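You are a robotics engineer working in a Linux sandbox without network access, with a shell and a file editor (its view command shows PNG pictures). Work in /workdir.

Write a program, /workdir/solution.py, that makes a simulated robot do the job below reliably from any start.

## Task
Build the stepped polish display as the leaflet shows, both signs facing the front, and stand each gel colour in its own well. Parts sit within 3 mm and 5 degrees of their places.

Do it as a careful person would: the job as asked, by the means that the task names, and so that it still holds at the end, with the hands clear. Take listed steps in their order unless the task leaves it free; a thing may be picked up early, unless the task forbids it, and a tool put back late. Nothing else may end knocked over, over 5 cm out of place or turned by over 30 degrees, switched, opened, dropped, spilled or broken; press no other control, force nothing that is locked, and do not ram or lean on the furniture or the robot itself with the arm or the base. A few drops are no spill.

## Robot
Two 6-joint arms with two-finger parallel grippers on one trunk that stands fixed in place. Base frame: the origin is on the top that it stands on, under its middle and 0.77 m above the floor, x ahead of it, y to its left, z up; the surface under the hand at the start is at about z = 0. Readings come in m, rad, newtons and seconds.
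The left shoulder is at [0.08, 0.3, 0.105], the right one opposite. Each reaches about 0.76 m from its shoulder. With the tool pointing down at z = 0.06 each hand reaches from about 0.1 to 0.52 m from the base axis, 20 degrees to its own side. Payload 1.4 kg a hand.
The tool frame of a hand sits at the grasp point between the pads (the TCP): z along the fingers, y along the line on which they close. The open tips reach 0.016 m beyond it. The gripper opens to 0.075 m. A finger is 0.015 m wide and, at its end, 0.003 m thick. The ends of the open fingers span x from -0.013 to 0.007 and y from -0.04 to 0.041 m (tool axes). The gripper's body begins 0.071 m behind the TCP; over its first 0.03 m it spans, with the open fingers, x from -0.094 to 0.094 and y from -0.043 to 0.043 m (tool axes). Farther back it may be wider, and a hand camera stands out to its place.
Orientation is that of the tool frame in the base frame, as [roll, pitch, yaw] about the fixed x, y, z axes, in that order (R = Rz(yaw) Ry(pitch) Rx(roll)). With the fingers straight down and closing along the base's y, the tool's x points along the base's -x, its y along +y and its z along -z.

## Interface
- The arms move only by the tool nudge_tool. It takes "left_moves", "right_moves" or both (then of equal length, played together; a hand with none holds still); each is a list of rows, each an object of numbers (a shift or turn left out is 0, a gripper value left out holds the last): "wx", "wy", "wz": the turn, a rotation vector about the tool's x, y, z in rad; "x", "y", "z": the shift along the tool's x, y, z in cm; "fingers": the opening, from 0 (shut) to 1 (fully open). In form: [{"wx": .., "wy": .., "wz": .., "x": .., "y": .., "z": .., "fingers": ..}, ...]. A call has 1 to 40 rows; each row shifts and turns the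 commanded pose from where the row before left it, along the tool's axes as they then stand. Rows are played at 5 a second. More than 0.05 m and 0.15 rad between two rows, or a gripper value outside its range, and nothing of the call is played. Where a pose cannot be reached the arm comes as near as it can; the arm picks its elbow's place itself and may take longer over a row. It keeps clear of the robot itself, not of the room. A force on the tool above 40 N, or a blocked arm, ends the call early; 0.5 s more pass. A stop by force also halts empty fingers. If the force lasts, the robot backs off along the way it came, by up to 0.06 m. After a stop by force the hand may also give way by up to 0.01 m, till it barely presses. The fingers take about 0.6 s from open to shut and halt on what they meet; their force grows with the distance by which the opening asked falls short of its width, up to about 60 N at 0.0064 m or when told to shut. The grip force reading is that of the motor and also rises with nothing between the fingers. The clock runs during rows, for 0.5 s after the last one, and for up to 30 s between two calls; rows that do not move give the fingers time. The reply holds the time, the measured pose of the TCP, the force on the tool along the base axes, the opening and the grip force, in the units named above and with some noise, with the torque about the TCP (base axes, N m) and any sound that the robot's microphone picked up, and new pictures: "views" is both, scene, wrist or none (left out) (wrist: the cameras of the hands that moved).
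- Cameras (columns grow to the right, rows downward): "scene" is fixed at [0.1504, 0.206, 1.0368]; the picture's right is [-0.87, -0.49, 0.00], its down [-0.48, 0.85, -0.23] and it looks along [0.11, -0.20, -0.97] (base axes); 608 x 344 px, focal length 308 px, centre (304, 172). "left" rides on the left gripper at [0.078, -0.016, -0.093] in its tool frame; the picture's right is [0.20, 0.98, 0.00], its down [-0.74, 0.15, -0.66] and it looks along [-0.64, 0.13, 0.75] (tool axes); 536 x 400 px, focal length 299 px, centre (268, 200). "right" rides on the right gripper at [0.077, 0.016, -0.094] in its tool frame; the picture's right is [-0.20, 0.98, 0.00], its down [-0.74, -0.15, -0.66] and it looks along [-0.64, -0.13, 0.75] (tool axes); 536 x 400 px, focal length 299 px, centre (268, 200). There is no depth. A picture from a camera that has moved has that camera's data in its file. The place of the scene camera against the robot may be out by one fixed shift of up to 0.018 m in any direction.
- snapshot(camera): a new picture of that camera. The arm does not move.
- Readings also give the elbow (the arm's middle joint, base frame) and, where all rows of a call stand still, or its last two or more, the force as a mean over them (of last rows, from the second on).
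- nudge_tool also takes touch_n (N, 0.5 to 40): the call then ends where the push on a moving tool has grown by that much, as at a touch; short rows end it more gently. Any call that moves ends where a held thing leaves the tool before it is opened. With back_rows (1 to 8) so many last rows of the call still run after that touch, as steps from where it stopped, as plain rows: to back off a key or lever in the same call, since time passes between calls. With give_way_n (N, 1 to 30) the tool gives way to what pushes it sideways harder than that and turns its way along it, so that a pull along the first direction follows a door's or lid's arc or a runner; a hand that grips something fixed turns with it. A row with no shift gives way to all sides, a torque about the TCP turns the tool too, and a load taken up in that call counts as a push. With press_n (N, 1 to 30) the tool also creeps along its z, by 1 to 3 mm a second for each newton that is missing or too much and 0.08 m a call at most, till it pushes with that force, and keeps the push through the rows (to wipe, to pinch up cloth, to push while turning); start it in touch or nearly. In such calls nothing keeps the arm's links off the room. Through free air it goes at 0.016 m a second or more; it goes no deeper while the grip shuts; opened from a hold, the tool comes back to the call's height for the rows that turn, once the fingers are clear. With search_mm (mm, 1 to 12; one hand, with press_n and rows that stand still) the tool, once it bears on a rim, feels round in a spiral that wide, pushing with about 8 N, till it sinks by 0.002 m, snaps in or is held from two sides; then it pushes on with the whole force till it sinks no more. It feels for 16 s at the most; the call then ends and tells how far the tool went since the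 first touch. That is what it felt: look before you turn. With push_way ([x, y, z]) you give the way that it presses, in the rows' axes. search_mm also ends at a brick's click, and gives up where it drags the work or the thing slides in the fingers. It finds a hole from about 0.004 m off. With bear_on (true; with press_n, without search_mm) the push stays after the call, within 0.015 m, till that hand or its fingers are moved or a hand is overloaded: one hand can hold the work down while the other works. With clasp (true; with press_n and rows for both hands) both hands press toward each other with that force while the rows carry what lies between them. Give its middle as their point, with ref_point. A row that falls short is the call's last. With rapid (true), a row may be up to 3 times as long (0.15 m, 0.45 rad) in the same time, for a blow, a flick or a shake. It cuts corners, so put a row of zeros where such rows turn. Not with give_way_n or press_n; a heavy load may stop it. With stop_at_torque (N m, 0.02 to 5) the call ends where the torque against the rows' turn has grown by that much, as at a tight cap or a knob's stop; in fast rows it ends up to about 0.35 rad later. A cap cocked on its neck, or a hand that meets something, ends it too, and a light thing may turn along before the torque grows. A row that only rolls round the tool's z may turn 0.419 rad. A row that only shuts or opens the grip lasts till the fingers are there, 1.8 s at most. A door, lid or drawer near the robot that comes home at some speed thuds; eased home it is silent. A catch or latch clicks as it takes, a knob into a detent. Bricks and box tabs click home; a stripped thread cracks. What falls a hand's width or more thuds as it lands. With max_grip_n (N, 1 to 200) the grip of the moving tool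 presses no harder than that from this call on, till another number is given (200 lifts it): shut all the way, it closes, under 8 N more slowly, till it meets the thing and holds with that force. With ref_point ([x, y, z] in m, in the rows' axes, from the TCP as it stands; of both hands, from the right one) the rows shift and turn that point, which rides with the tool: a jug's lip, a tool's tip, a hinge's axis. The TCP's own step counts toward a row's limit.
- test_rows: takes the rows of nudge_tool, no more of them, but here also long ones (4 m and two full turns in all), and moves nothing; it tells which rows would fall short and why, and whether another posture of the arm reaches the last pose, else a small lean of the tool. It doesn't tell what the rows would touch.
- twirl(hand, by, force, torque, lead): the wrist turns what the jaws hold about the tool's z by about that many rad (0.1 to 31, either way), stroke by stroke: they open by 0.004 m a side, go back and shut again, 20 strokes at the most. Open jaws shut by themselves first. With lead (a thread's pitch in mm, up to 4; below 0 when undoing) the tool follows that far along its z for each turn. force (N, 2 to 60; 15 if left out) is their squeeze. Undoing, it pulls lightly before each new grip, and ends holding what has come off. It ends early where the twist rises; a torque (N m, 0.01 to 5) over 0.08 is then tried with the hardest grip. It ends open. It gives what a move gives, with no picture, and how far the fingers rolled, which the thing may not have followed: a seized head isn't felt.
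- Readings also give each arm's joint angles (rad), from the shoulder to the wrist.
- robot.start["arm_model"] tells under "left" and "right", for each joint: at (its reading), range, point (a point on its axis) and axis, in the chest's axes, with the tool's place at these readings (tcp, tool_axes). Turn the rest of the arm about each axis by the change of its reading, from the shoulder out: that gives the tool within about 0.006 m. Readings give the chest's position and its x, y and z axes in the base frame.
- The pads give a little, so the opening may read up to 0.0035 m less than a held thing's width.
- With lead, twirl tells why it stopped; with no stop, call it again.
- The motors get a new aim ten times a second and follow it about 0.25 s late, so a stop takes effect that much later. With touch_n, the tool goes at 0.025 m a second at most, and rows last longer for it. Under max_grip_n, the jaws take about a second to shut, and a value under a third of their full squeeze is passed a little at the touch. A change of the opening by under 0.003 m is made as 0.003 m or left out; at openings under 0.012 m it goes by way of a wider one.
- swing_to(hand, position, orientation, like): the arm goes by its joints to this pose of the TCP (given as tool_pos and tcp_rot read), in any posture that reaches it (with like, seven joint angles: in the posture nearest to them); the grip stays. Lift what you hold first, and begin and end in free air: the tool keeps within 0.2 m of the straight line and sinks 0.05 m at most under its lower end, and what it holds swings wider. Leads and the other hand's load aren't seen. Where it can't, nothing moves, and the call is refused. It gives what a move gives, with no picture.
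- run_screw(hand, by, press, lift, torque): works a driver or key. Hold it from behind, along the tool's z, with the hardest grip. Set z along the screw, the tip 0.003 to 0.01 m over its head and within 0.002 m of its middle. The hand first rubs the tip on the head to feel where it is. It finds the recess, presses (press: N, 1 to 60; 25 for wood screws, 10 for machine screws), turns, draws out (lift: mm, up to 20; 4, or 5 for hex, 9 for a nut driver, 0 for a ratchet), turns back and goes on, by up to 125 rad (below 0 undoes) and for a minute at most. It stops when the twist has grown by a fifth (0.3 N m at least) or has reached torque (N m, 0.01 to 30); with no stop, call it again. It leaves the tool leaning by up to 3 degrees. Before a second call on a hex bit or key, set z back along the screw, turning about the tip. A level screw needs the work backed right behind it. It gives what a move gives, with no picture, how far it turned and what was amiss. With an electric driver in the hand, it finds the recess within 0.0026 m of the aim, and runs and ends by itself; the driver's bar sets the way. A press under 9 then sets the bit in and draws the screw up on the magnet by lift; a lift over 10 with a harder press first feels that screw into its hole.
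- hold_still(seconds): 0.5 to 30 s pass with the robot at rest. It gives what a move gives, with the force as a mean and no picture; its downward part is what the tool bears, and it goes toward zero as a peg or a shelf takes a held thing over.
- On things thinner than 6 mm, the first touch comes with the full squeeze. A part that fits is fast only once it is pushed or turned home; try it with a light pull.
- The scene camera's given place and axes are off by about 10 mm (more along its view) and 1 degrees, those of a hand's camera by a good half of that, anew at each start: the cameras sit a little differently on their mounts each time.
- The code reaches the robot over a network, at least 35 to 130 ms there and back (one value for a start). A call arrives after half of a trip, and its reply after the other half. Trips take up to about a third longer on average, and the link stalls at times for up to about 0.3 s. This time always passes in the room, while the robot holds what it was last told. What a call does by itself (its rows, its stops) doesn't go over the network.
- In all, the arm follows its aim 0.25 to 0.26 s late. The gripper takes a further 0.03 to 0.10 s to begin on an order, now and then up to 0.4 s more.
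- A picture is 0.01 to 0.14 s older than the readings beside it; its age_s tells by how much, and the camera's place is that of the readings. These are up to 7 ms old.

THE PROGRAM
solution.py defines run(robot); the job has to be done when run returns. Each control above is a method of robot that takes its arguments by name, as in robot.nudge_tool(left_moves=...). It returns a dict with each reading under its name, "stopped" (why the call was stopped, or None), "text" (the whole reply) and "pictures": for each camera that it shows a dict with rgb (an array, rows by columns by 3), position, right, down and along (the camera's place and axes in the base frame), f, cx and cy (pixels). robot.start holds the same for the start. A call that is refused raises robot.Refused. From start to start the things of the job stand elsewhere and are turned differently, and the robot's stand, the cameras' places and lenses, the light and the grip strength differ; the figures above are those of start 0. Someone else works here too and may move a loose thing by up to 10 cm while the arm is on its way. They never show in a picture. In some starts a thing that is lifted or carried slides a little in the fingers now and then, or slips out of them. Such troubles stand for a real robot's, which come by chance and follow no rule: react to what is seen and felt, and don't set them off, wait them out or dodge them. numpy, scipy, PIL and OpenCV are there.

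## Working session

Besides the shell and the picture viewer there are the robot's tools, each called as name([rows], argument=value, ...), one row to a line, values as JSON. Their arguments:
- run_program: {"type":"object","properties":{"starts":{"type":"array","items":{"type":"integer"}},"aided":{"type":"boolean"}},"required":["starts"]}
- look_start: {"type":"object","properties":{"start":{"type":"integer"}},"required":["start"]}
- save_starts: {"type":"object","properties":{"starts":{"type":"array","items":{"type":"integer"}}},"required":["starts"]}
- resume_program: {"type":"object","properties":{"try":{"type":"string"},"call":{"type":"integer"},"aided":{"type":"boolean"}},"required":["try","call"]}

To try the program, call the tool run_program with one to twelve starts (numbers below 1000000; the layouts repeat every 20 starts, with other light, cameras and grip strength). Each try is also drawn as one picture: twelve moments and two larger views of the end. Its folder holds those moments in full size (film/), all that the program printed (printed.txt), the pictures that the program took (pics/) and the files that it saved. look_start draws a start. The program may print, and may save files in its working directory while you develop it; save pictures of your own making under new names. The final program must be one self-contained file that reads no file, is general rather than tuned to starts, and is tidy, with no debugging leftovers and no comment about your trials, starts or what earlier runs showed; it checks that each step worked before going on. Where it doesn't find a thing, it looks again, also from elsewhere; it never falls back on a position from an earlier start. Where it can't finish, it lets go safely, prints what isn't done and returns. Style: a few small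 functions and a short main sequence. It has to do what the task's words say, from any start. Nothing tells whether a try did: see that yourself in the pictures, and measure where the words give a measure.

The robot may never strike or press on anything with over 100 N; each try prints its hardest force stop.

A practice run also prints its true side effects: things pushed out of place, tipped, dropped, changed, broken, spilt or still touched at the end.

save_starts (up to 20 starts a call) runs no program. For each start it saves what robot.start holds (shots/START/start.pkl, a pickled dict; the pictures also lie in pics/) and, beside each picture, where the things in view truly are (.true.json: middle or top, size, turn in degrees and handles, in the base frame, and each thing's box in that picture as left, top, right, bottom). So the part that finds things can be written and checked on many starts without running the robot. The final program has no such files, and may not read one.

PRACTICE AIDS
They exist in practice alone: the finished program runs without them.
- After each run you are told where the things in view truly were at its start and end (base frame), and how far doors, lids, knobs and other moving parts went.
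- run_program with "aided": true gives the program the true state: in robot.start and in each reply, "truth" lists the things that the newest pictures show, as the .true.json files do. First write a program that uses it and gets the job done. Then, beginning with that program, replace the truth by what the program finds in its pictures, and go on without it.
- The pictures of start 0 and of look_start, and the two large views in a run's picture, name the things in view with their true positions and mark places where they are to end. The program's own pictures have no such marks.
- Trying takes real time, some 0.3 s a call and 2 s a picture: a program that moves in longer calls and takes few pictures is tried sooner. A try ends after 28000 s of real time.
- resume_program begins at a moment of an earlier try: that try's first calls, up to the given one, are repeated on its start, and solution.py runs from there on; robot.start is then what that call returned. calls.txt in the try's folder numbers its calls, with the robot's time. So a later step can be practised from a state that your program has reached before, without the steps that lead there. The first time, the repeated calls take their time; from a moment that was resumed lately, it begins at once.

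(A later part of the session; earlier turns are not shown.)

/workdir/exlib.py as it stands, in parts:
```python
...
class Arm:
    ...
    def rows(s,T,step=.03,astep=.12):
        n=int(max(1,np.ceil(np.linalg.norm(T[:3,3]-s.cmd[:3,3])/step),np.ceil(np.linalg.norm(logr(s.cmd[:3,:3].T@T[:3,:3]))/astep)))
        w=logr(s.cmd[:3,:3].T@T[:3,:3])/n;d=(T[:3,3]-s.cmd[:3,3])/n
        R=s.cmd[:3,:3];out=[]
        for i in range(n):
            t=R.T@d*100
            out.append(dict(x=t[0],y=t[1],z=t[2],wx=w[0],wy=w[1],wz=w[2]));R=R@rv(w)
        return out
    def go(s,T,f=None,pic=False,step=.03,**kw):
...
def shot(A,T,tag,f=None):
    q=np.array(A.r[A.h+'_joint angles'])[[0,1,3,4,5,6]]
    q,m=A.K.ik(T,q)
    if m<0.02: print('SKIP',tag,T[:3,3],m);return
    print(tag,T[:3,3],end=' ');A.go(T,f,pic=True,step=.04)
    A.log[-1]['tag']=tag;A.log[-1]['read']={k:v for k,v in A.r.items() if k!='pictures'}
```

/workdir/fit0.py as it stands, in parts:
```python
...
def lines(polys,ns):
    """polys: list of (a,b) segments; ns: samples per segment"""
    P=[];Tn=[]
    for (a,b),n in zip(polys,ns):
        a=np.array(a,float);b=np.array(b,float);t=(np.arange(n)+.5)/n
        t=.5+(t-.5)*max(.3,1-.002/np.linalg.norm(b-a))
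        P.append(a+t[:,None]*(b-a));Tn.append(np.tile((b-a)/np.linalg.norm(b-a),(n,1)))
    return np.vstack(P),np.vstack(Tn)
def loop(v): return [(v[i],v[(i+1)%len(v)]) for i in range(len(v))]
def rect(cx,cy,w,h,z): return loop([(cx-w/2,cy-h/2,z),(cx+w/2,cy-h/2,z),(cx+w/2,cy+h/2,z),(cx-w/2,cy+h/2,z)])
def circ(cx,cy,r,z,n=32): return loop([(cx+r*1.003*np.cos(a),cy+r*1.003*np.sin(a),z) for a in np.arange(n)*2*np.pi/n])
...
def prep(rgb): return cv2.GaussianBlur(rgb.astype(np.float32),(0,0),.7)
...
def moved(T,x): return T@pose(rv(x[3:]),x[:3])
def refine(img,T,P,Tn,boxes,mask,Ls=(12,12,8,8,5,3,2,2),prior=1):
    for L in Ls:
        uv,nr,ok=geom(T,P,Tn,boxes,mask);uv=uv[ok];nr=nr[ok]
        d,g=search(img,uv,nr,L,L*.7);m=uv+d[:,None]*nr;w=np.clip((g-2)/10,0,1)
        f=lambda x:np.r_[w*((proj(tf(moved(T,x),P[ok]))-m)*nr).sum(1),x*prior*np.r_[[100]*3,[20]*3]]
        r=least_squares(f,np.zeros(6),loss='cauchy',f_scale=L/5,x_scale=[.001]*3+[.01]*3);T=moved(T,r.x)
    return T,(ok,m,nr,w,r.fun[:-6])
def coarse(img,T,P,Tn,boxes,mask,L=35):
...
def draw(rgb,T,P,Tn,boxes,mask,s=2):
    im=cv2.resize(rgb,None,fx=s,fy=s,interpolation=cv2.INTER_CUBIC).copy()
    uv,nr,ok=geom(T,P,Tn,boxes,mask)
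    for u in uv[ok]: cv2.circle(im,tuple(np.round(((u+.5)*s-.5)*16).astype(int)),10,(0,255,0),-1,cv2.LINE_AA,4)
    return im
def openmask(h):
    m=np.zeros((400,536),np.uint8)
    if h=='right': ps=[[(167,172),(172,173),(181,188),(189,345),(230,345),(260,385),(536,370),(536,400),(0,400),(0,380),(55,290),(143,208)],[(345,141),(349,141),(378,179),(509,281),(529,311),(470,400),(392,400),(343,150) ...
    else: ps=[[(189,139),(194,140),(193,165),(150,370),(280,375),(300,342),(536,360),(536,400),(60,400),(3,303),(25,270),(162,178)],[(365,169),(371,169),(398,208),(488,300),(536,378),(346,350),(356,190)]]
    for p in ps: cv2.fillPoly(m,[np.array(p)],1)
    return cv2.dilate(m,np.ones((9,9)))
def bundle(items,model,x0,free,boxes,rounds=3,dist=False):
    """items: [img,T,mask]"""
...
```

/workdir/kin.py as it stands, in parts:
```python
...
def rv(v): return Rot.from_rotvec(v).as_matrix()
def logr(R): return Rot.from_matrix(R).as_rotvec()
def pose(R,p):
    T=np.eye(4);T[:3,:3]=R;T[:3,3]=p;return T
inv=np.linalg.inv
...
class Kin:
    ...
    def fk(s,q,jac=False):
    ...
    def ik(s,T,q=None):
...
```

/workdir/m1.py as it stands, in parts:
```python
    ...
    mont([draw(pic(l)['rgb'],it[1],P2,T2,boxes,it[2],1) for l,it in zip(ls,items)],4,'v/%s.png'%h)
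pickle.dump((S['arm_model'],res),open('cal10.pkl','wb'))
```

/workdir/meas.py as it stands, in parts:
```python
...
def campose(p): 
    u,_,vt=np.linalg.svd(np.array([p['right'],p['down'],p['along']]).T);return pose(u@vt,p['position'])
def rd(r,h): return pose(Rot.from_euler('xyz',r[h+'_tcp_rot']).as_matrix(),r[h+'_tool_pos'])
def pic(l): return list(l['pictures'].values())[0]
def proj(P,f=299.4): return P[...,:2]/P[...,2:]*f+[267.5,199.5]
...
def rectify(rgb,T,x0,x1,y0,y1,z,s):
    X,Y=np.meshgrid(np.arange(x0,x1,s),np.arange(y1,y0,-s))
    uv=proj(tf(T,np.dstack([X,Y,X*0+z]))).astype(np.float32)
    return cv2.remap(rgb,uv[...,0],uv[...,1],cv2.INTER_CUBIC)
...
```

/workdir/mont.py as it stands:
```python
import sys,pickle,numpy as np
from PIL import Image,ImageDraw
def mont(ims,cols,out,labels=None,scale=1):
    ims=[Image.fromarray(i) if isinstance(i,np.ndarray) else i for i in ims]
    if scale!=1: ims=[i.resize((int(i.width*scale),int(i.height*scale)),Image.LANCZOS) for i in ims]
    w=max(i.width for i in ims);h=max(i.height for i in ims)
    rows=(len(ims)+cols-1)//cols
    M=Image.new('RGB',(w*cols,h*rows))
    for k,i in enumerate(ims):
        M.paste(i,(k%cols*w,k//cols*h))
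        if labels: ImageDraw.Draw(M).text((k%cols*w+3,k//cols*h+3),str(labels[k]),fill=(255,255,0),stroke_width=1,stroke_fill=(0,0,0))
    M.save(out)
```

```bash
cd /workdir; cat > m2.py <<'E'
from fit0 import *
am,res=pickle.load(open('cal10.pkl','rb'))
for h in res:
    K=Kin(am[h]);D=res[h]
    if h=='left': D=D[:3]+D[4:]
    qs=[];
    for r,C0,T in D:
        q=np.array(r[h+'_joint angles'])[[0,1,3,4,5,6]]
        F=K.fk(q);M=rd(r,h);
        tool=C0@inv(inv(rd(D[0][0],h))@D[0][1])
        qs.append(K.ik(tool,q)[0])
        if len(qs)<4:print('fk-read',(F[:3,3]-M[:3,3])*1e3,np.degrees(logr(F[:3,:3]@M[:3,:3].T)),'cam-read',(tool[:3,3]-M[:3,3])*1e3,np.degrees(qs[-1]-q))
    X=inv(rd(D[0][0],h))@D[0][1]
    def grav(q):
        F,J,P=K.fk(q,True);A=J[3:].T
        ms=[(1,(P[1]+P[2])/2,1.2),(2,(P[2]+P[3])/2,1.),(3,P[4],.4),(5,F[:3,3]-.11*F[:3,2],1.)]
        return np.array([sum(m*np.cross(c-P[j],[0,0,-9.8])@A[j] for k,c,m in ms if k>=j) for j in range(6)])
    G=[grav(q) for q in qs]
    for sag in (0,1):
        def f(x):
            B=pose(rv([0,0,np.radians(-80)+x[14]]),[.293+x[12],.039+x[13],0]);out=[]
            for (r,C0,T),q,g in zip(D,qs,G):
                C=moved(K.fk(q+x[:6]+sag*x[15:21]*g)@X,x[6:12]);E=inv(C)@B@inv(T)
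                out+=[E[:3,3]/.0005,logr(E[:3,:3])/.002]
            return np.concatenate(out+[x[:6]/.04,x[6:9]/.004,x[9:12]/.007,x[12:14]/.0005,x[14:15]/.005,x[15:]/.02])
        r=least_squares(f,np.zeros(21),x_scale=.01);x=r.x
        print(h,'off',np.degrees(x[:6]),'cam',x[6:9]*1e3,np.degrees(x[9:12]),'base',x[12:14]*1e3,np.degrees(x[14]),'sag',np.degrees(x[15:]))
        e=r.fun[:6*len(D)].reshape(-1,6)*np.r_[[.5]*3,[np.degrees(.002)]*3];print('rms',np.sqrt((e**2).mean(0)))
    print(e)
E
python3 m2.py
```

```text
fk-read [0.167 0.249 0.34 ] [-0.001 -0.058  0.069] cam-read [-0.  0.  0.] [ 0.04   0.037  0.048 -0.048 -0.049 -0.02 ]
fk-read [0.24  0.236 0.208] [-0.042 -0.005 -0.022] cam-read [ 0.217  0.297 -0.003] [-0.008  0.002  0.05  -0.029 -0.024 -0.063]
fk-read [ 0.212  0.194 -0.334] [ 0.055  0.07  -0.022] cam-read [-0.419  0.259  0.04 ] [ 0.06  -0.157  0.106 -0.024 -0.049  0.001]
left off [ 0.048 -0.041  0.532 -0.385 -0.261 -0.777] cam [-4.906  4.69   1.032] [ 0.219 -0.419 -0.202] base [ 0.735 -0.755] -0.09058119164511723 sag [0. 0. 0. 0. 0. 0.]
rms [0.473 0.417 0.799 0.067 0.11  0.151]
left off [ 0.078 -0.793  0.206 -0.383 -0.187 -0.872] cam [-4.86   4.364  1.312] [ 0.536 -0.422 -0.201] base [ 0.399 -0.296] -0.20037991566773336 sag [-0.     0.081  0.083  0.518  0.619 -0.045]
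rms [0.389 0.453 0.522 0.074 0.118 0.127]
[[ 0.21   0.214 -0.889  0.132  0.055 -0.041]
 [-0.434 -0.823 -0.409 -0.109 -0.048  0.028]
 [ 0.618 -0.173 -0.106 -0.02   0.093 -0.168]
 [ 0.395  0.58  -0.282 -0.059 -0.053  0.056]
 [-0.247 -0.684  0.144 -0.04   0.264 -0.187]
 [-0.261  0.346  0.618  0.118 -0.001 -0.205]
 [ 0.397  0.365  1.05   0.073 -0.059  0.033]
 [ 0.014  0.096 -0.058  0.052  0.035  0.087]
 [ 0.091  0.025  0.095 -0.034 -0.097  0.068]
 [-0.454 -0.05  -0.379  0.033 -0.052  0.101]
 [-0.762  0.31  -0.03  -0.001  0.152 -0.124]
 [ 0.023  0.54  -0.5    0.007 -0.195  0.206]
 [ 0.336 -0.678  0.767 -0.109 -0.128  0.128]]
fk-read [-0.011 -0.29  -0.003] [-0.019  0.029 -0.078] cam-read [ 0. -0.  0.] [ 0.037  0.029 -0.033 -0.028  0.009 -0.043]
fk-read [ 0.081 -0.182  0.392] [-0.057 -0.014 -0.031] cam-read [ 0.339  1.512 -0.228] [ 0.029  0.424 -0.499  0.096  0.04   0.036]
fk-read [-0.286  0.317 -0.177] [ 0.046 -0.028  0.031] cam-read [ 0.374  0.563 -0.157] [-0.037  0.172 -0.274  0.12   0.049 -0.048]
right off [ 0.832  0.814 -0.322 -0.289  2.316 -2.261] cam [ 5.444  3.586 -1.665] [-0.365 -0.042 -0.28 ] base [-0.814 -1.117] -0.10290640015495997 sag [0. 0. 0. 0. 0. 0.]
rms [1.925 2.155 1.653 0.328 0.208 0.293]
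right off [ 0.808  1.989 -1.757 -0.088  2.295 -2.037] cam [ 5.415  3.816 -2.137] [-0.641  0.    -0.234] base [-0.336 -0.258] -0.32106701035433843 sag [-0.    -0.091  0.211 -0.351 -0.393 -0.078]
rms [1.977 2.071 1.388 0.315 0.209 0.291]
[[-4.309  4.654  2.962  0.622  0.468  0.528]
 [ 0.042 -1.855  0.578  0.107 -0.056  0.348]
 [ 1.645  0.481  0.327 -0.006 -0.067 -0.272]
 [ 1.364 -0.76  -0.881 -0.13  -0.017 -0.177]
 [-0.311 -1.335 -1.139 -0.032  0.057 -0.039]
 [ 2.005 -1.485 -1.408 -0.521 -0.212 -0.239]
 [-0.351  0.361 -0.473 -0.093 -0.173 -0.168]]
```

```bash
cd /workdir; cat > ex1.py <<'E'
def run(robot):
    R=Arm(robot,'right');L=Arm(robot,'left')
    R.go(P(.3,-.25,.16,0,5))
    for a in [(.29,-.25,.16,-80,0),(.29,-.22,.13,-80,20),(.32,-.24,.15,-80,10),(.25,-.24,.16,-55,15),(.22,-.27,.2,-30,20)]:
        shot(R,P(*a),'panel')
    R.go(P(.22,-.3,.23,-10,22))
    for a in [(.23,-.39,.21,-20,16),(.24,-.44,.21,-20,18),(.27,-.49,.21,10,25),(.30,-.5,.2,30,25)]:
        shot(R,P(*a),'panel')
    R.go(P(.25,-.42,.23,0,25))
    R.go(P(.22,-.24,.23,0,25))
    for a in [(.22,-.21,.17,10,5),(.27,-.21,.16,10,2),(.2,-.21,.12,10,15),(.28,-.21,.18,120,-25),(.28,-.15,.11,-70,15)]:
        shot(R,P(*a),'bottles')
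    R.go(P(.25,-.2,.2,10,20))
    # settling
    T=P(.3,-.1,.14,20,15);R.go(T)
    def rep(tag):
        E=rd(R.r,'right');print(tag,R.r['t'],np.round((E[:3,3]-R.cmd[:3,3])*1e3,1),np.round(np.degrees(logr(E[:3,:3]@R.cmd[:3,:3].T)),2))
    for d in ([.03,.03,-.03],[.002,0,0],[-.001,0,0],[0,.001,0],[0,.001,0],[0,.001,0],[0,-.001,0],[0,-.001,0],[0,-.001,0],[0,0,-.001],[0,0,-.001]):
        T=T.copy();T[:3,3]+=d
        R.r=robot.nudge_tool(right_moves=R.rows(T));R.cmd=T;rep(str(d))
        for i in range(2):
            R.r=robot.hold_still(seconds=.5+i);rep('  hold')
    pickle.dump((robot.start,R.log,L.log),open('log.pkl','wb'))
E
cat kin.py exlib.py ex1.py > solution.py
```

```text
(no output)
```

run_program(starts=[10])

```text
start 10: the program ran to its end; ended at 78 s after 63 calls; force stops 0; side effects: none; picture: runs/005_start10/film.png
truly, at the start (base frame, m): display base middle [0.293, 0.039, 0.008], turned -80.0 degrees; header sign middle [0.282, -0.462, 0.029], turned 179.0 degrees; price sign middle [0.381, 0.318, 0.022], turned -89.0 degrees; bottle shelf middle [0.176, 0.319, 0.02], turned -88.0 degrees; bottle shelf middle [0.249, 0.317, 0.02], turned -90.0 degrees; bottle shelf middle [0.322, 0.314, 0.02], turned -89.0 degrees; side panel middle [0.291, -0.412, 0.087], turned -91.0 degrees; side panel middle [0.292, -0.362, 0.087], turned -91.0 degrees; pink gel polish middle [0.313, -0.225, 0.04], turned 7.0 degrees; red gel polish middle [0.188, -0.272, 0.04], turned -90.0 degrees; orange gel polish middle [0.356, -0.167, 0.04], turned -173.0 degrees; yellow gel polish middle [0.246, -0.214, 0.04], turned -90.0 degrees; green gel polish middle [0.362, -0.272, 0.04], turned -90.0 degrees; teal gel polish middle [0.188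, -0.156, 0.04], turned -90.0 degrees; blue gel polish middle [0.24, -0.259, 0.04], turned 104.0 degrees; purple gel polish middle [0.362, -0.214, 0.04], turned -90.0 degrees
truly, at the end (base frame, m): display base middle [0.293, 0.039, 0.008], turned -80.0 degrees; header sign middle [0.282, -0.462, 0.029], turned 179.0 degrees; price sign middle [0.381, 0.318, 0.022], turned -89.0 degrees; bottle shelf middle [0.176, 0.319, 0.02], turned -88.0 degrees; bottle shelf middle [0.249, 0.317, 0.02], turned -90.0 degrees; bottle shelf middle [0.322, 0.314, 0.02], turned -89.0 degrees; side panel middle [0.291, -0.412, 0.087], turned -91.0 degrees; side panel middle [0.292, -0.362, 0.087], turned -91.0 degrees; pink gel polish middle [0.313, -0.225, 0.04], turned 7.0 degrees; red gel polish middle [0.188, -0.272, 0.04], turned -90.0 degrees; orange gel polish middle [0.356, -0.167, 0.04], turned -173.0 degrees; yellow gel polish middle [0.246, -0.214, 0.04], turned -90.0 degrees; green gel polish middle [0.362, -0.272, 0.04], turned -90.0 degrees; teal gel polish middle [0.188, -0.156, 0.04], turned -90.0 degrees; blue gel polish middle [0.24, -0.259, 0.04], turned 104.0 degrees; purple gel polish middle [0.362, -0.214, 0.04], turned -90.0 degrees
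2 err mm [-0.5  0.1 -0.5] deg [-0.0825 -0.0957  0.1672] F [-1.6, -0.6, 0.9] None
bottles [ 0.22 -0.21  0.17] right t 24.0 err mm [ 0.  -1.1  0.1] deg [-0.371  -0.3975 -0.4368] F [0.1, -0.5, 0.7] None
bottles [ 0.27 -0.21  0.16] right t 25.4 err mm [ 1.3 -0.8 -0.3] deg [-0.1721 -0.21   -0.176 ] F [-0.3, 1.3, -0.8] None
bottles [ 0.2  -0.21  0.12] right t 26.9 err mm [ 0.4  0.  -1. ] deg [0.1779 0.1361 0.0565] F [0.3, -1.4, -0.6] None
SKIP bottles [ 0.28 -0.21  0.18] -0.006236347654759333
bottles [ 0.28 -0.15  0.11] right t 30.3 err mm [ 0.4 -1.4 -0.6] deg [-0.1048 -0.2493 -0.1677] F [0.0, -0.3, 0.4] None
right t 33.8 err mm [ 0.2  0.5 -1. ] deg [-0.1912 -0.0295 -0.2962] F [0.2, 0.2, 0.7] None
right t 35.7 err mm [-0.5 -1.4 -0.2] deg [-0.3782 -0.0279 -0.1245] F [-0.4, -1.2, -1.1] None
[0.03, 0.03, -0.03] 36.6 [-1.2 -1.4  0.1] [-0.33 -0.01  0.12]
  hold 37.9 [-1.2 -1.6  0.2] [-0.33 -0.01  0.12]
  hold 39.9 [-1.2 -1.5  0.2] [-0.33 -0.01  0.12]
[0.002, 0, 0] 40.6 [-1.2 -1.1 -0.2] [-0.33 -0.01  0.  ]
  hold 41.7 [-1.3 -1.  -0.3] [-0.33 -0.01  0.  ]
  hold 43.7 [-1.3 -1.  -0.3] [-0.33 -0.01  0.  ]
[-0.001, 0, 0] 44.5 [-0.2 -0.9 -0.2] [-0.33 -0.01  0.  ]
  hold 45.5 [-0.2 -0.9 -0.2] [-0.33 -0.01  0.  ]
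  hold 47.6 [-0.2 -0.9 -0.2] [-0.33 -0.01  0.  ]
[0, 0.001, 0] 48.3 [-0.4 -1.6 -0.2] [-0.33 -0.01  0.12]
  hold 49.4 [-0.4 -1.6 -0.2] [-0.33 -0.01  0.12]
  hold 51.4 [-0.4 -1.5  0.2] [-0.33 -0.01  0.12]
[0, 0.001, 0] 52.1 [ 0.3 -1.5  0.4] [-0.29 -0.12  0.12]
  hold 53.2 [ 0.3 -1.5  0.4] [-0.18 -0.08  0.15]
  hold 55.2 [ 0.3 -1.4  0.4] [-0.18 -0.08  0.15]
[0, 0.001, 0] 56.0 [-0.1 -1.4 -0.4] [-0.33 -0.01  0.12]
  hold 57.0 [ 0.  -1.3 -0.1] [-0.18 -0.08  0.15]
  hold 59.1 [ 0.1 -1.3 -0.1] [-0.18 -0.08  0.15]
[0, -0.001, 0] 59.8 [ 0.3 -0.6 -0. ] [-0.18 -0.08  0.15]
  hold 60.8 [ 0.3 -0.6 -0. ] [-0.18 -0.08  0.15]
  hold 62.9 [ 0.3 -0.6 -0. ] [-0.18 -0.08  0.15]
[0, -0.001, 0] 63.6 [ 0.3  0.4 -0. ] [-0.18 -0.08  0.15]
  hold 64.7 [ 0.3  0.4 -0. ] [-0.18 -0.08  0.15]
  hold 66.7 [ 0.4  0.4 -0. ] [-0.18 -0.08  0.15]
[0, -0.001, 0] 67.5 [ 0.5  0.3 -1. ] [-0.33 -0.01  0.  ]
  hold 68.5 [ 0.5  0.3 -1. ] [-0.33 -0.01  0.  ]
  hold 70.5 [ 0.5  0.3 -1. ] [-0.33 -0.01  0.  ]
[0, 0, -0.001] 71.4 [ 0.  -0.5 -1.9] [-0.33  0.17  0.02]
  hold 72.4 [-0.2 -0.2 -1.9] [-0.49  0.11 -0.02]
  hold 74.5 [-0.1 -0.2 -1.8] [-0.49  0.11 -0.02]
[0, 0, -0.001] 75.2 [ 0.3  0.1 -1. ] [-0.37  0.1   0.01]
  hold 76.3 [ 0.3  0.1 -0.9] [-0.37  0.1   0.01]
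  hold 78.3 [ 0.3  0.1 -0.9] [-0.37  0.1   0.01]
```

```bash
cd /workdir; grep SKIP runs/005_start10/printed.txt; python3 -c "
from meas import *
S,R,L=pickle.load(open('runs/005_start10/log.pkl','rb'))
mont([pic(l)['rgb'] for l in R],4,'v/a.png',list(range(20)),.85)
"
```

```text
SKIP panel [ 0.3 -0.5  0.2] 0.01786084255804865
SKIP bottles [ 0.28 -0.21  0.18] -0.006236347654759333
```

View /workdir/v/a.png

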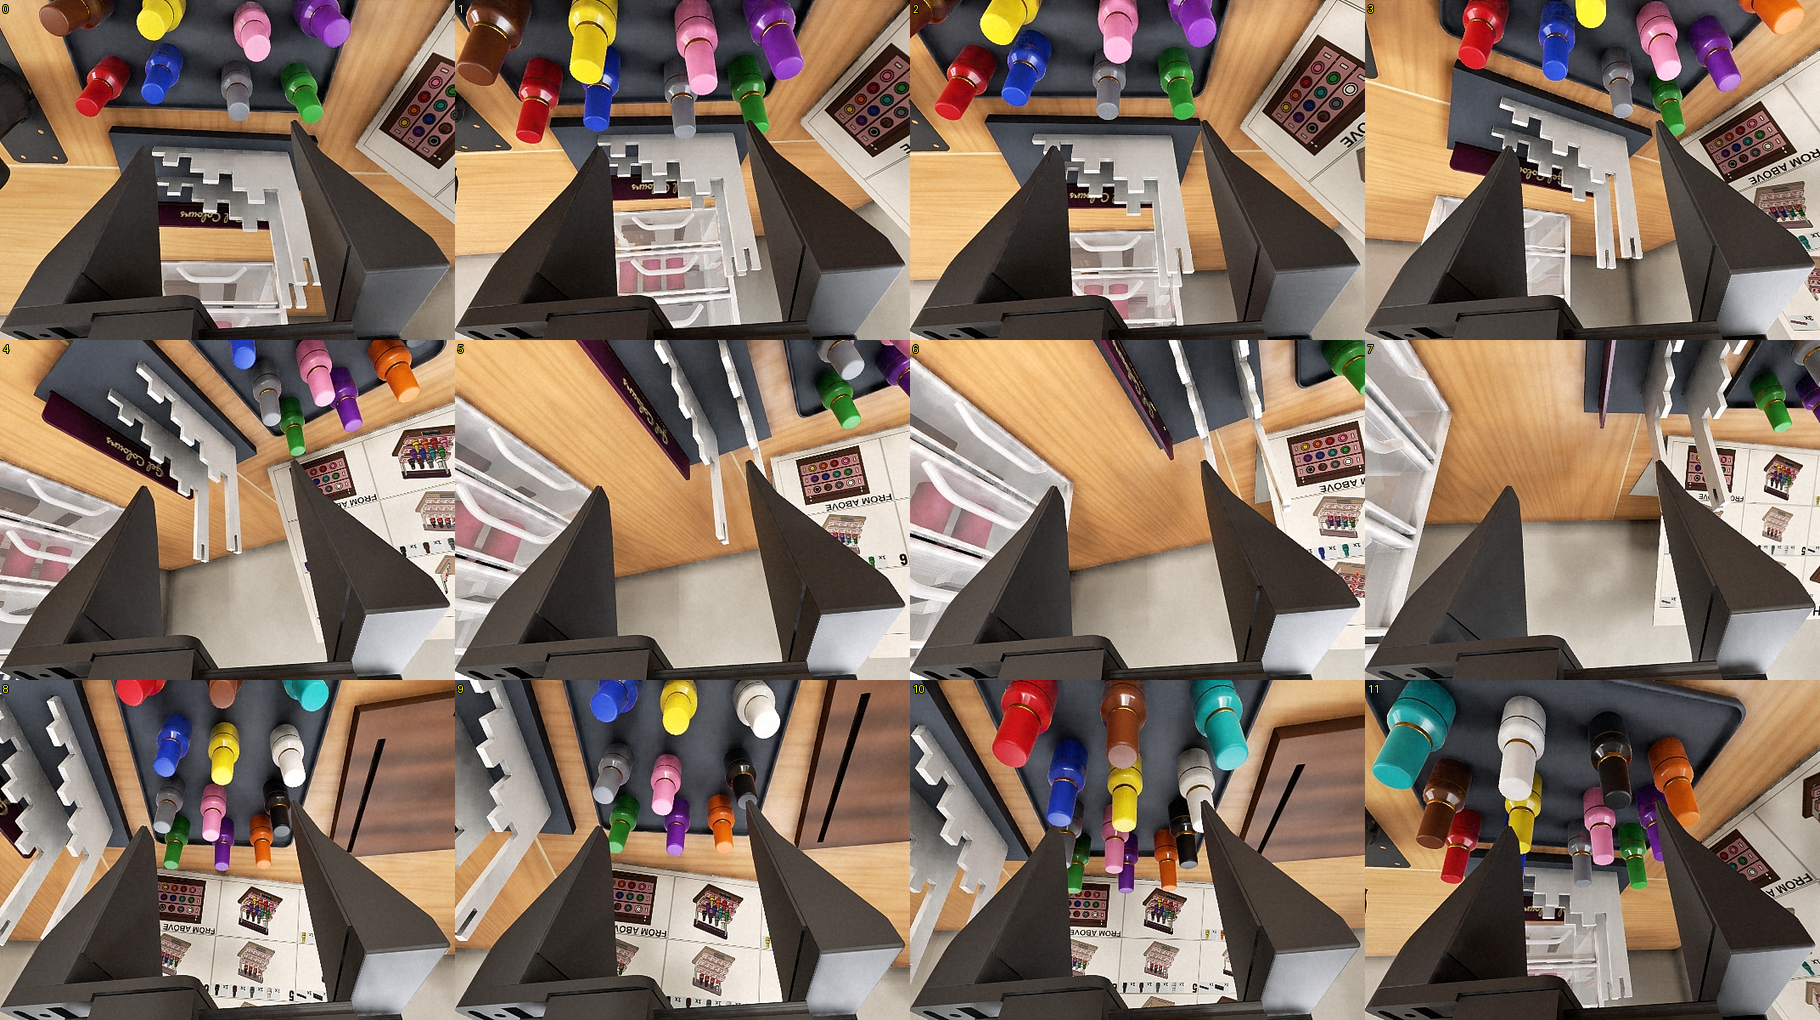

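```bash
cd /workdir; cat >> fit0.py <<'E'
CAL={'right':(np.radians([0.832,0.814,-0.322,-0.289,2.316,-2.261]),np.r_[np.array([5.444,3.586,-1.665])/1e3,np.radians([-0.365,-0.042,-0.28])]),
'left':(np.radians([0.048,-0.041,0.532,-0.385,-0.261,-0.777]),np.r_[np.array([-4.906,4.69,1.032])/1e3,np.radians([0.219,-0.419,-0.202])])}
def calcam(S,h,l):
    K=Kin(S['arm_model'][h]);X=inv(rd(S,h))@campose(S['pictures'][h])
    q=K.ik(campose(pic(l))@inv(X),np.array(l['read'][h+'_joint angles'])[[0,1,3,4,5,6]])[0]
    return moved(K.fk(q+CAL[h][0])@X,CAL[h][1])
def grid(im,x0,y1,s,step=.01):
    im=im.copy();H,W=im.shape[:2]
    for k in range(-30,30):
        X=int((k*step-x0)/s);Y=int((y1-k*step)/s)
        cv2.line(im,(X,0),(X,8),(0,255,0));cv2.line(im,(0,Y),(8,Y),(0,255,0))
        if k%2==0: cv2.putText(im,str(k*10),(X-10,20),0,.4,(0,255,0));cv2.putText(im,str(k*10),(10,Y+4),0,.4,(0,255,0))
    return im
E
python3 -c "
from fit0 import *
S,R,L=pickle.load(open('runs/005_start10/log.pkl','rb'))
Pn=pose(rv([0,0,np.radians(-91)]),[.292,-.362,0.004])@pose(np.array([[0,1,0],[0,0,1],[1,0,0.]]).T,[0,0,0])
ims=[grid(rectify(pic(l)['rgb'],inv(calcam(S,'right',l))@Pn,-.1,.1,-.01,.18,-.003,.0003),-.1,.18,.0003) for l in (R[2],R[3])]
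S,R,L=pickle.load(open('runs/004_start10/log.pkl','rb'))
Sh=pose(rv([0,0,np.radians(-90)]),[.249,.317,0.012])
ims+=[grid(rectify(pic(L[4])['rgb'],inv(calcam(S,'left',L[4]))@Sh,-.12,.12,-.11,.11,.016,.0003),-.12,.11,.0003)[:633]]
mont(ims,3,'v/a.png')
"
```

```text
(no output)
```

View /workdir/v/a.png

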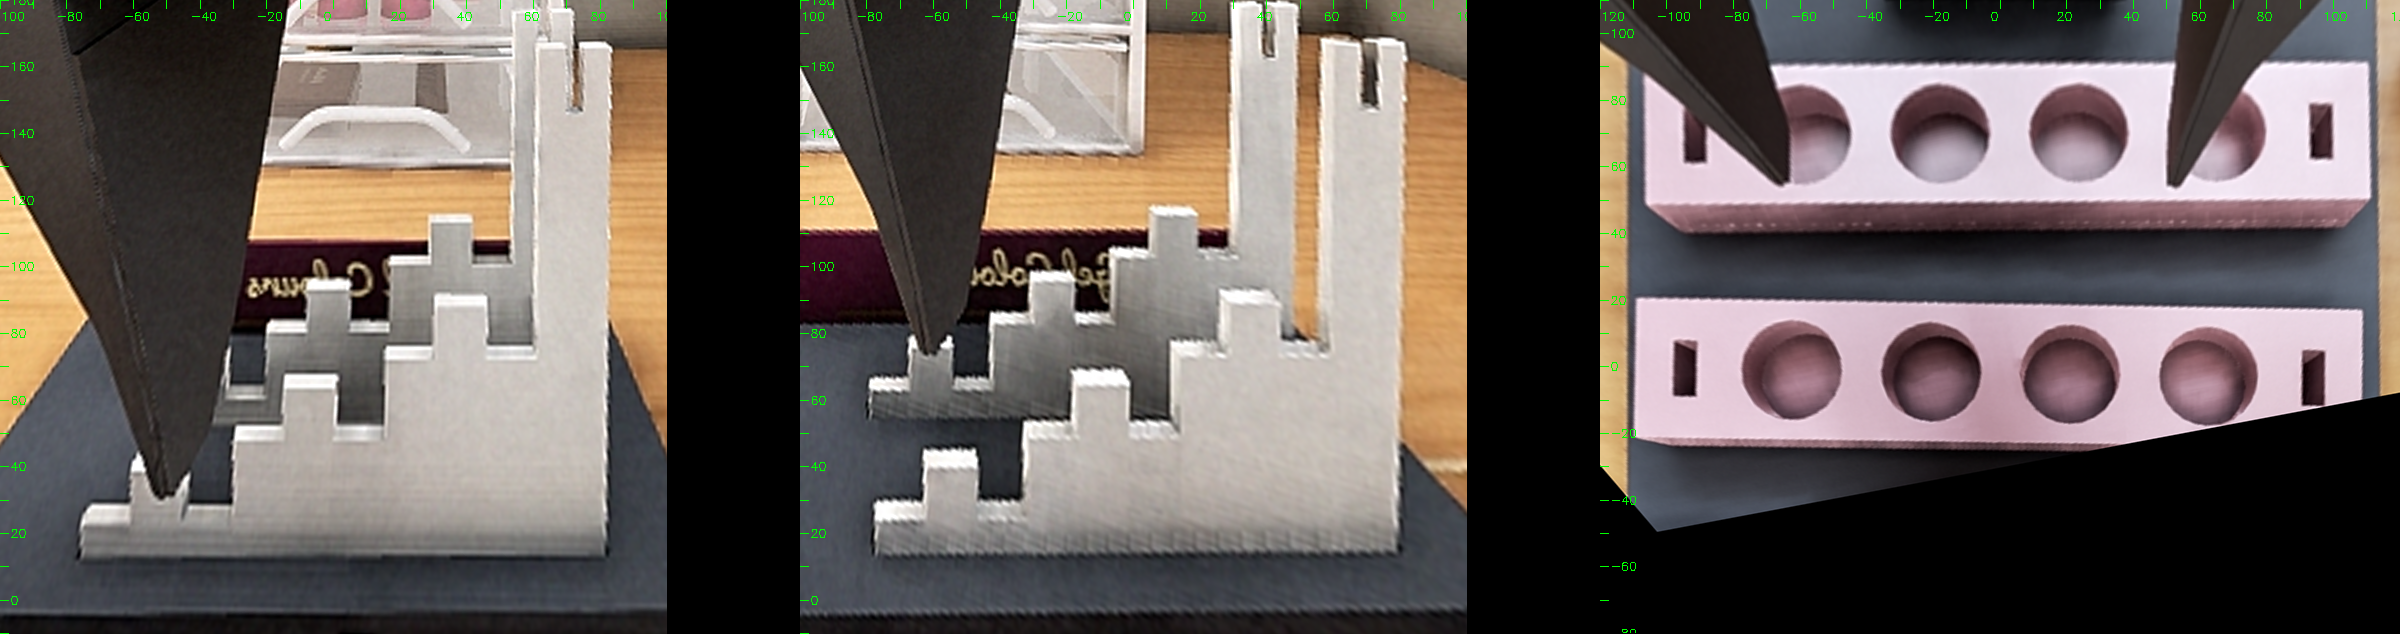

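```bash
cd /workdir; cat > m3.py <<'E'
from fit0 import *
S,R,L=pickle.load(open('runs/005_start10/log.pkl','rb'))
Pn=pose(rv([0,0,np.radians(-91)]),[.292,-.362,0.004])
def model(x):
    h0,h1,h2,y1,y2,y3,t0,t1,t2,tw,th,ny,nw,nz,top,rk=x
    o=[(-.08,rk)];ys=[-.08,y1,y2,y3]
    for i,(h,t) in enumerate(zip((h0,h1,h2),(t0,t1,t2))):
        o+=[(ys[i],h),(t-tw/2,h),(t-tw/2,h+th),(t+tw/2,h+th),(t+tw/2,h),(ys[i+1],h)]
    o+=[(y3,top),(ny-nw/2,top),(ny-nw/2,nz),(ny+nw/2,nz),(ny+nw/2,top),(.08,top),(.08,rk)]
    return loop([(-.003,y,z) for y,z in o])+loop([(.003,y,z) for y,z in o])+[((-.003,y,z),(.003,y,z)) for y,z in o]
x0=np.array([24,48,72,-34,12,58,-57,-11,35,16,15,69,5,145,165,12])/1e3
boxes=[([-.003,a/1e3,0],[.003,b/1e3,h/1e3]) for a,b,h in [(-80,80,24),(-34,80,48),(12,80,72),(58,80,145),(58,66.5,165),(71.5,80,165),(-65,-49,39),(-19,-3,63),(27,43,87)]]
P,Tn=lines(model(x0),[max(1,int(np.linalg.norm(np.subtract(a,b))/.002)) for a,b in model(x0)])
items=[];ls=[R[i] for i in (0,1,2,3,4,8,9,10)];h='right'
for l in ls:
    img=prep(pic(l)['rgb']);T=inv(calcam(S,h,l))@Pn;m=openmask(h)
    T=coarse(img,T,P,Tn,boxes,m,8);T,o=refine(img,T,P,Tn,boxes,m,(4,3,2,2));items.append([img,T,m])
    print(h,(np.abs(o[4])<.7).mean(),len(o[4]))
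x,(P2,T2)=bundle(items,model,x0,[i for i in range(16) if i!=14],boxes)
ims=[draw(pic(l)['rgb'],it[1],P2,T2,boxes,it[2],3)[250:1150,400:1100] for l,it in zip(ls[2:4],items[2:4])]
mont(ims,2,'v/a.png')
S,R,L=pickle.load(open('runs/004_start10/log.pkl','rb'))
def model(x):
    W,H,sx,sw,sl,w1,w2,r=x
    return rect(0,0,W,H,.016)+rect(sx,0,sw,sl,.016)+rect(-sx,0,sw,sl,.016)+sum([circ(c,0,r,.016) for c in (w1,w2,-w1,-w2)],[])
x0=np.array([220,42,95,7.2,17.2,21,63,15])/1e3;boxes=[([-.11,-.021,0],[.11,.021,.016])];h='left'
P,Tn=lines(model(x0),[max(1,int(np.linalg.norm(np.subtract(a,b))/.002)) for a,b in model(x0)])
items=[]
for i,(x,y,a) in [(4,(.249,.317,-90)),(4,(.322,.314,-89)),(5,(.249,.317,-90)),(6,(.249,.317,-90)),(7,(.322,.314,-89)),(7,(.249,.317,-90))]:
    l=L[i];img=prep(pic(l)['rgb']);T=inv(calcam(S,h,l))@pose(rv([0,0,np.radians(a)]),[x,y,.012]);m=openmask(h)
    T=coarse(img,T,P,Tn,boxes,m,8);T,o=refine(img,T,P,Tn,boxes,m,(4,3,2,2));items.append([img,T,m])
    print(h,(np.abs(o[4])<.7).mean(),len(o[4]))
bundle(items,model,x0,[0,1,3,4,5,6,7],boxes)
E
python3 m3.py
```

```text
right 0.8479087452471483 526
right 0.8321799307958477 578
right 0.8158844765342961 554
right 0.8442622950819673 610
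right 0.9308600337268128 593
right 0.9079497907949791 478
right 0.9092783505154639 485
right 0.8312655086848635 403
[ 20.003  45.057  70.093 -33.913  12.096  58.255 -56.992 -10.918  35.086  15.926  16.022  69.086   4.852 145.317 165.      9.323] med res 0.11827962983250478 [0. 0. 0. 0.]
[ 19.591  44.619  69.673 -33.969  12.052  58.294 -57.067 -10.951  35.041  15.932  16.134  69.073   4.847 145.22  165.      9.159] med res 0.10324129963346865 [0. 0. 0. 0.]
[ 19.545  44.574  69.616 -33.987  12.043  58.289 -57.079 -10.969  35.023  15.92   16.155  69.081   4.851 145.231 165.      9.141] med res 0.10425700171115823 [0. 0. 0. 0.]
left 0.9920844327176781 379
left 1.0 352
left 0.9442815249266863 341
left 0.9503311258278145 302
left 1.0 434
left 0.9789473684210527 285
[219.912  42.246  95.      6.835  16.777  21.015  62.996  14.94 ] med res 0.0812752167763166 [0. 0. 0. 0.]
[219.907  42.253  95.      6.834  16.767  21.016  62.992  14.937] med res 0.07958164965188436 [0. 0. 0. 0.]
[219.908  42.254  95.      6.83   16.772  21.017  62.995  14.937] med res 0.0801324493160686 [0. 0. 0. 0.]
```

View /workdir/v/a.png

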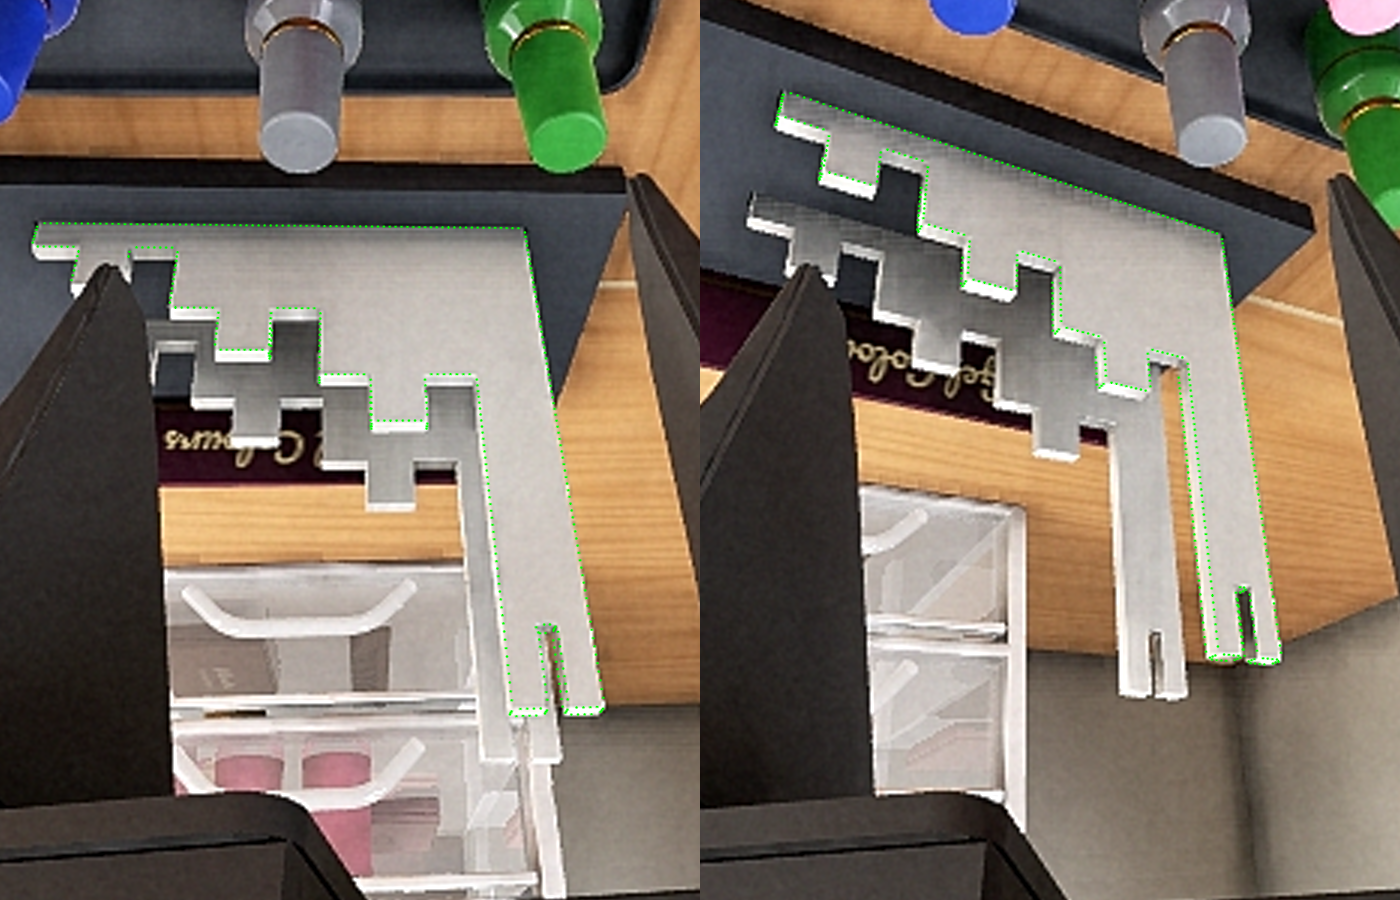

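```bash
cd /workdir; python3 -c "
from fit0 import *
S,R,L=pickle.load(open('runs/004_start10/log.pkl','rb'))
ims=[]
for h,log in (('right',R),('left',L)):
  X=moved(inv(rd(S,h))@campose(S['pictures'][h]),CAL[h][1]);print(X)
  print([l['read'][h+'_width'] for l in log[:4]])
  for s in (-1,1):
    Pl=pose(np.array([[1,0,0],[0,0,1],[0,-1,0.]]).T,[0,s*.0375,0])
    im=rectify((255*(pic(log[0])['rgb']/255)**.6).astype(np.uint8),inv(X)@Pl,-.05,.04,-.09,.03,0,.0002)
    ims.append(grid(im,-.05,.03,.0002))
mont(ims,4,'v/a.png')
"
```

```text
[[-0.201 -0.735 -0.647  0.075]
 [ 0.98  -0.148 -0.136  0.022]
 [ 0.004 -0.662  0.75  -0.096]
 [ 0.     0.     0.     1.   ]]
[0.075, 0.0499, 0.0251, 0.0]
[[ 0.199 -0.741 -0.642  0.073]
 [ 0.98   0.156  0.124 -0.02 ]
 [ 0.008 -0.654  0.757 -0.096]
 [ 0.     0.     0.     1.   ]]
[0.075, 0.0499, 0.0251, 0.0]
```

View /workdir/v/a.png

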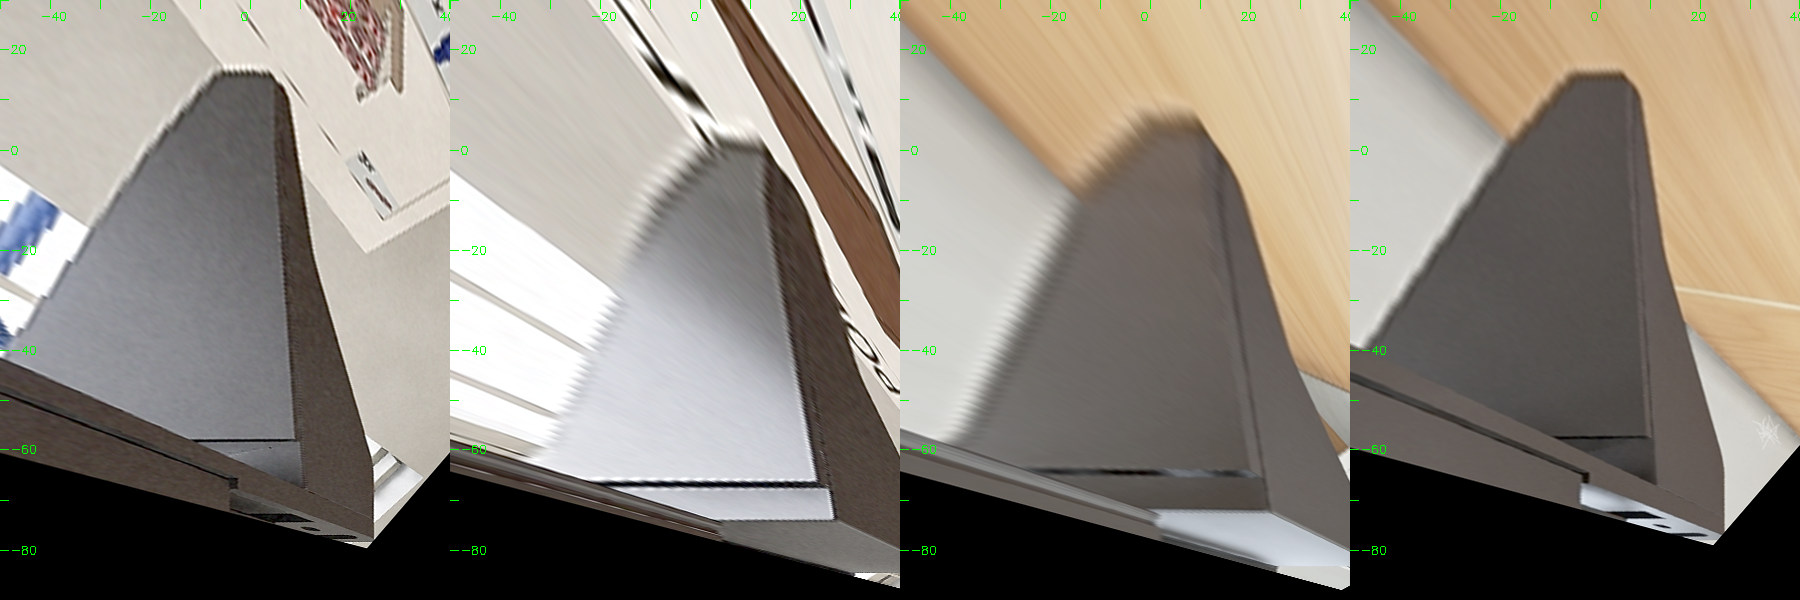

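```bash
cd /workdir; cat > m4.py <<'E'
from fit0 import *
S,R,L=pickle.load(open('runs/004_start10/log.pkl','rb'))
def tri(obs):
    A=0;b=0
    for X,uv,off,sg in obs:
        d=X[:3,:3]@np.array([(uv[0]-267.5)/299.4,(uv[1]-199.5)/299.4,1]);d/=np.linalg.norm(d);o=X[:3,3]-[0,off,0]
        d=d*[1,sg,1];o=o*[1,sg,1];M=np.eye(3)-np.outer(d,d);A=A+M;b=b+M@o
    return np.linalg.solve(A,b)*1e3
XS={h:moved(inv(rd(S,h))@campose(S['pictures'][h]),CAL[h][1]) for h in CAL}
X=XS['right']
print('tip',tri([(X,(347,141),.0375,1),(X,(169,172),-.0375,-1),(X,(256,157),0,1)]))
print('k1',tri([(X,(378,179),.0375,1),(X,(143,208),-.0375,-1),(X,(270,198),0,1),(X,(236,200),0,-1)]))
print('k2',tri([(X,(509,281),.0375,1),(X,(55,290),-.0375,-1),(X,(338,299),0,1),(X,(171,292),0,-1)]))
print('e',tri([(X,(413,288),.0375,1),(X,(96,320),-.0375,-1),(X,(255,305),0,1),(X,(233,307),0,-1)]))
print('g',tri([(X,(529,311),.0375,1),(X,(343,332),0,1)]))
def model(x,w):
    xa,t,xc,xd,yd,xe,ye,xf,yf,zf,xg,yg,zg,y0=x
    a=(xa,y0,.016);b=(xa,t,.016);c=(xc,y0,.016);d=(xd,yd,-.035);e=(xe,ye,-.055);f=(xf,yf,zf);g=(xg,yg,zg)
    out=[]
    for s in (1,-1):
        m=lambda p:(p[0],s*(p[1]+w/2),p[2])
        out+=[(m(p),m(q)) for p,q in ((a,b),(a,c),(c,d),(a,e),(b,f),(f,g))]
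    return out
pickle.dump(XS,open('xs.pkl','wb'))
E
python3 m4.py
```

```text
tip [ 3.6    2.788 16.368]
k1 [ 1.303  7.921 -7.862]
k2 [  2.944  25.022 -50.11 ]
e [  4.335   4.236 -55.223]
g [  7.838  25.271 -65.474]
```

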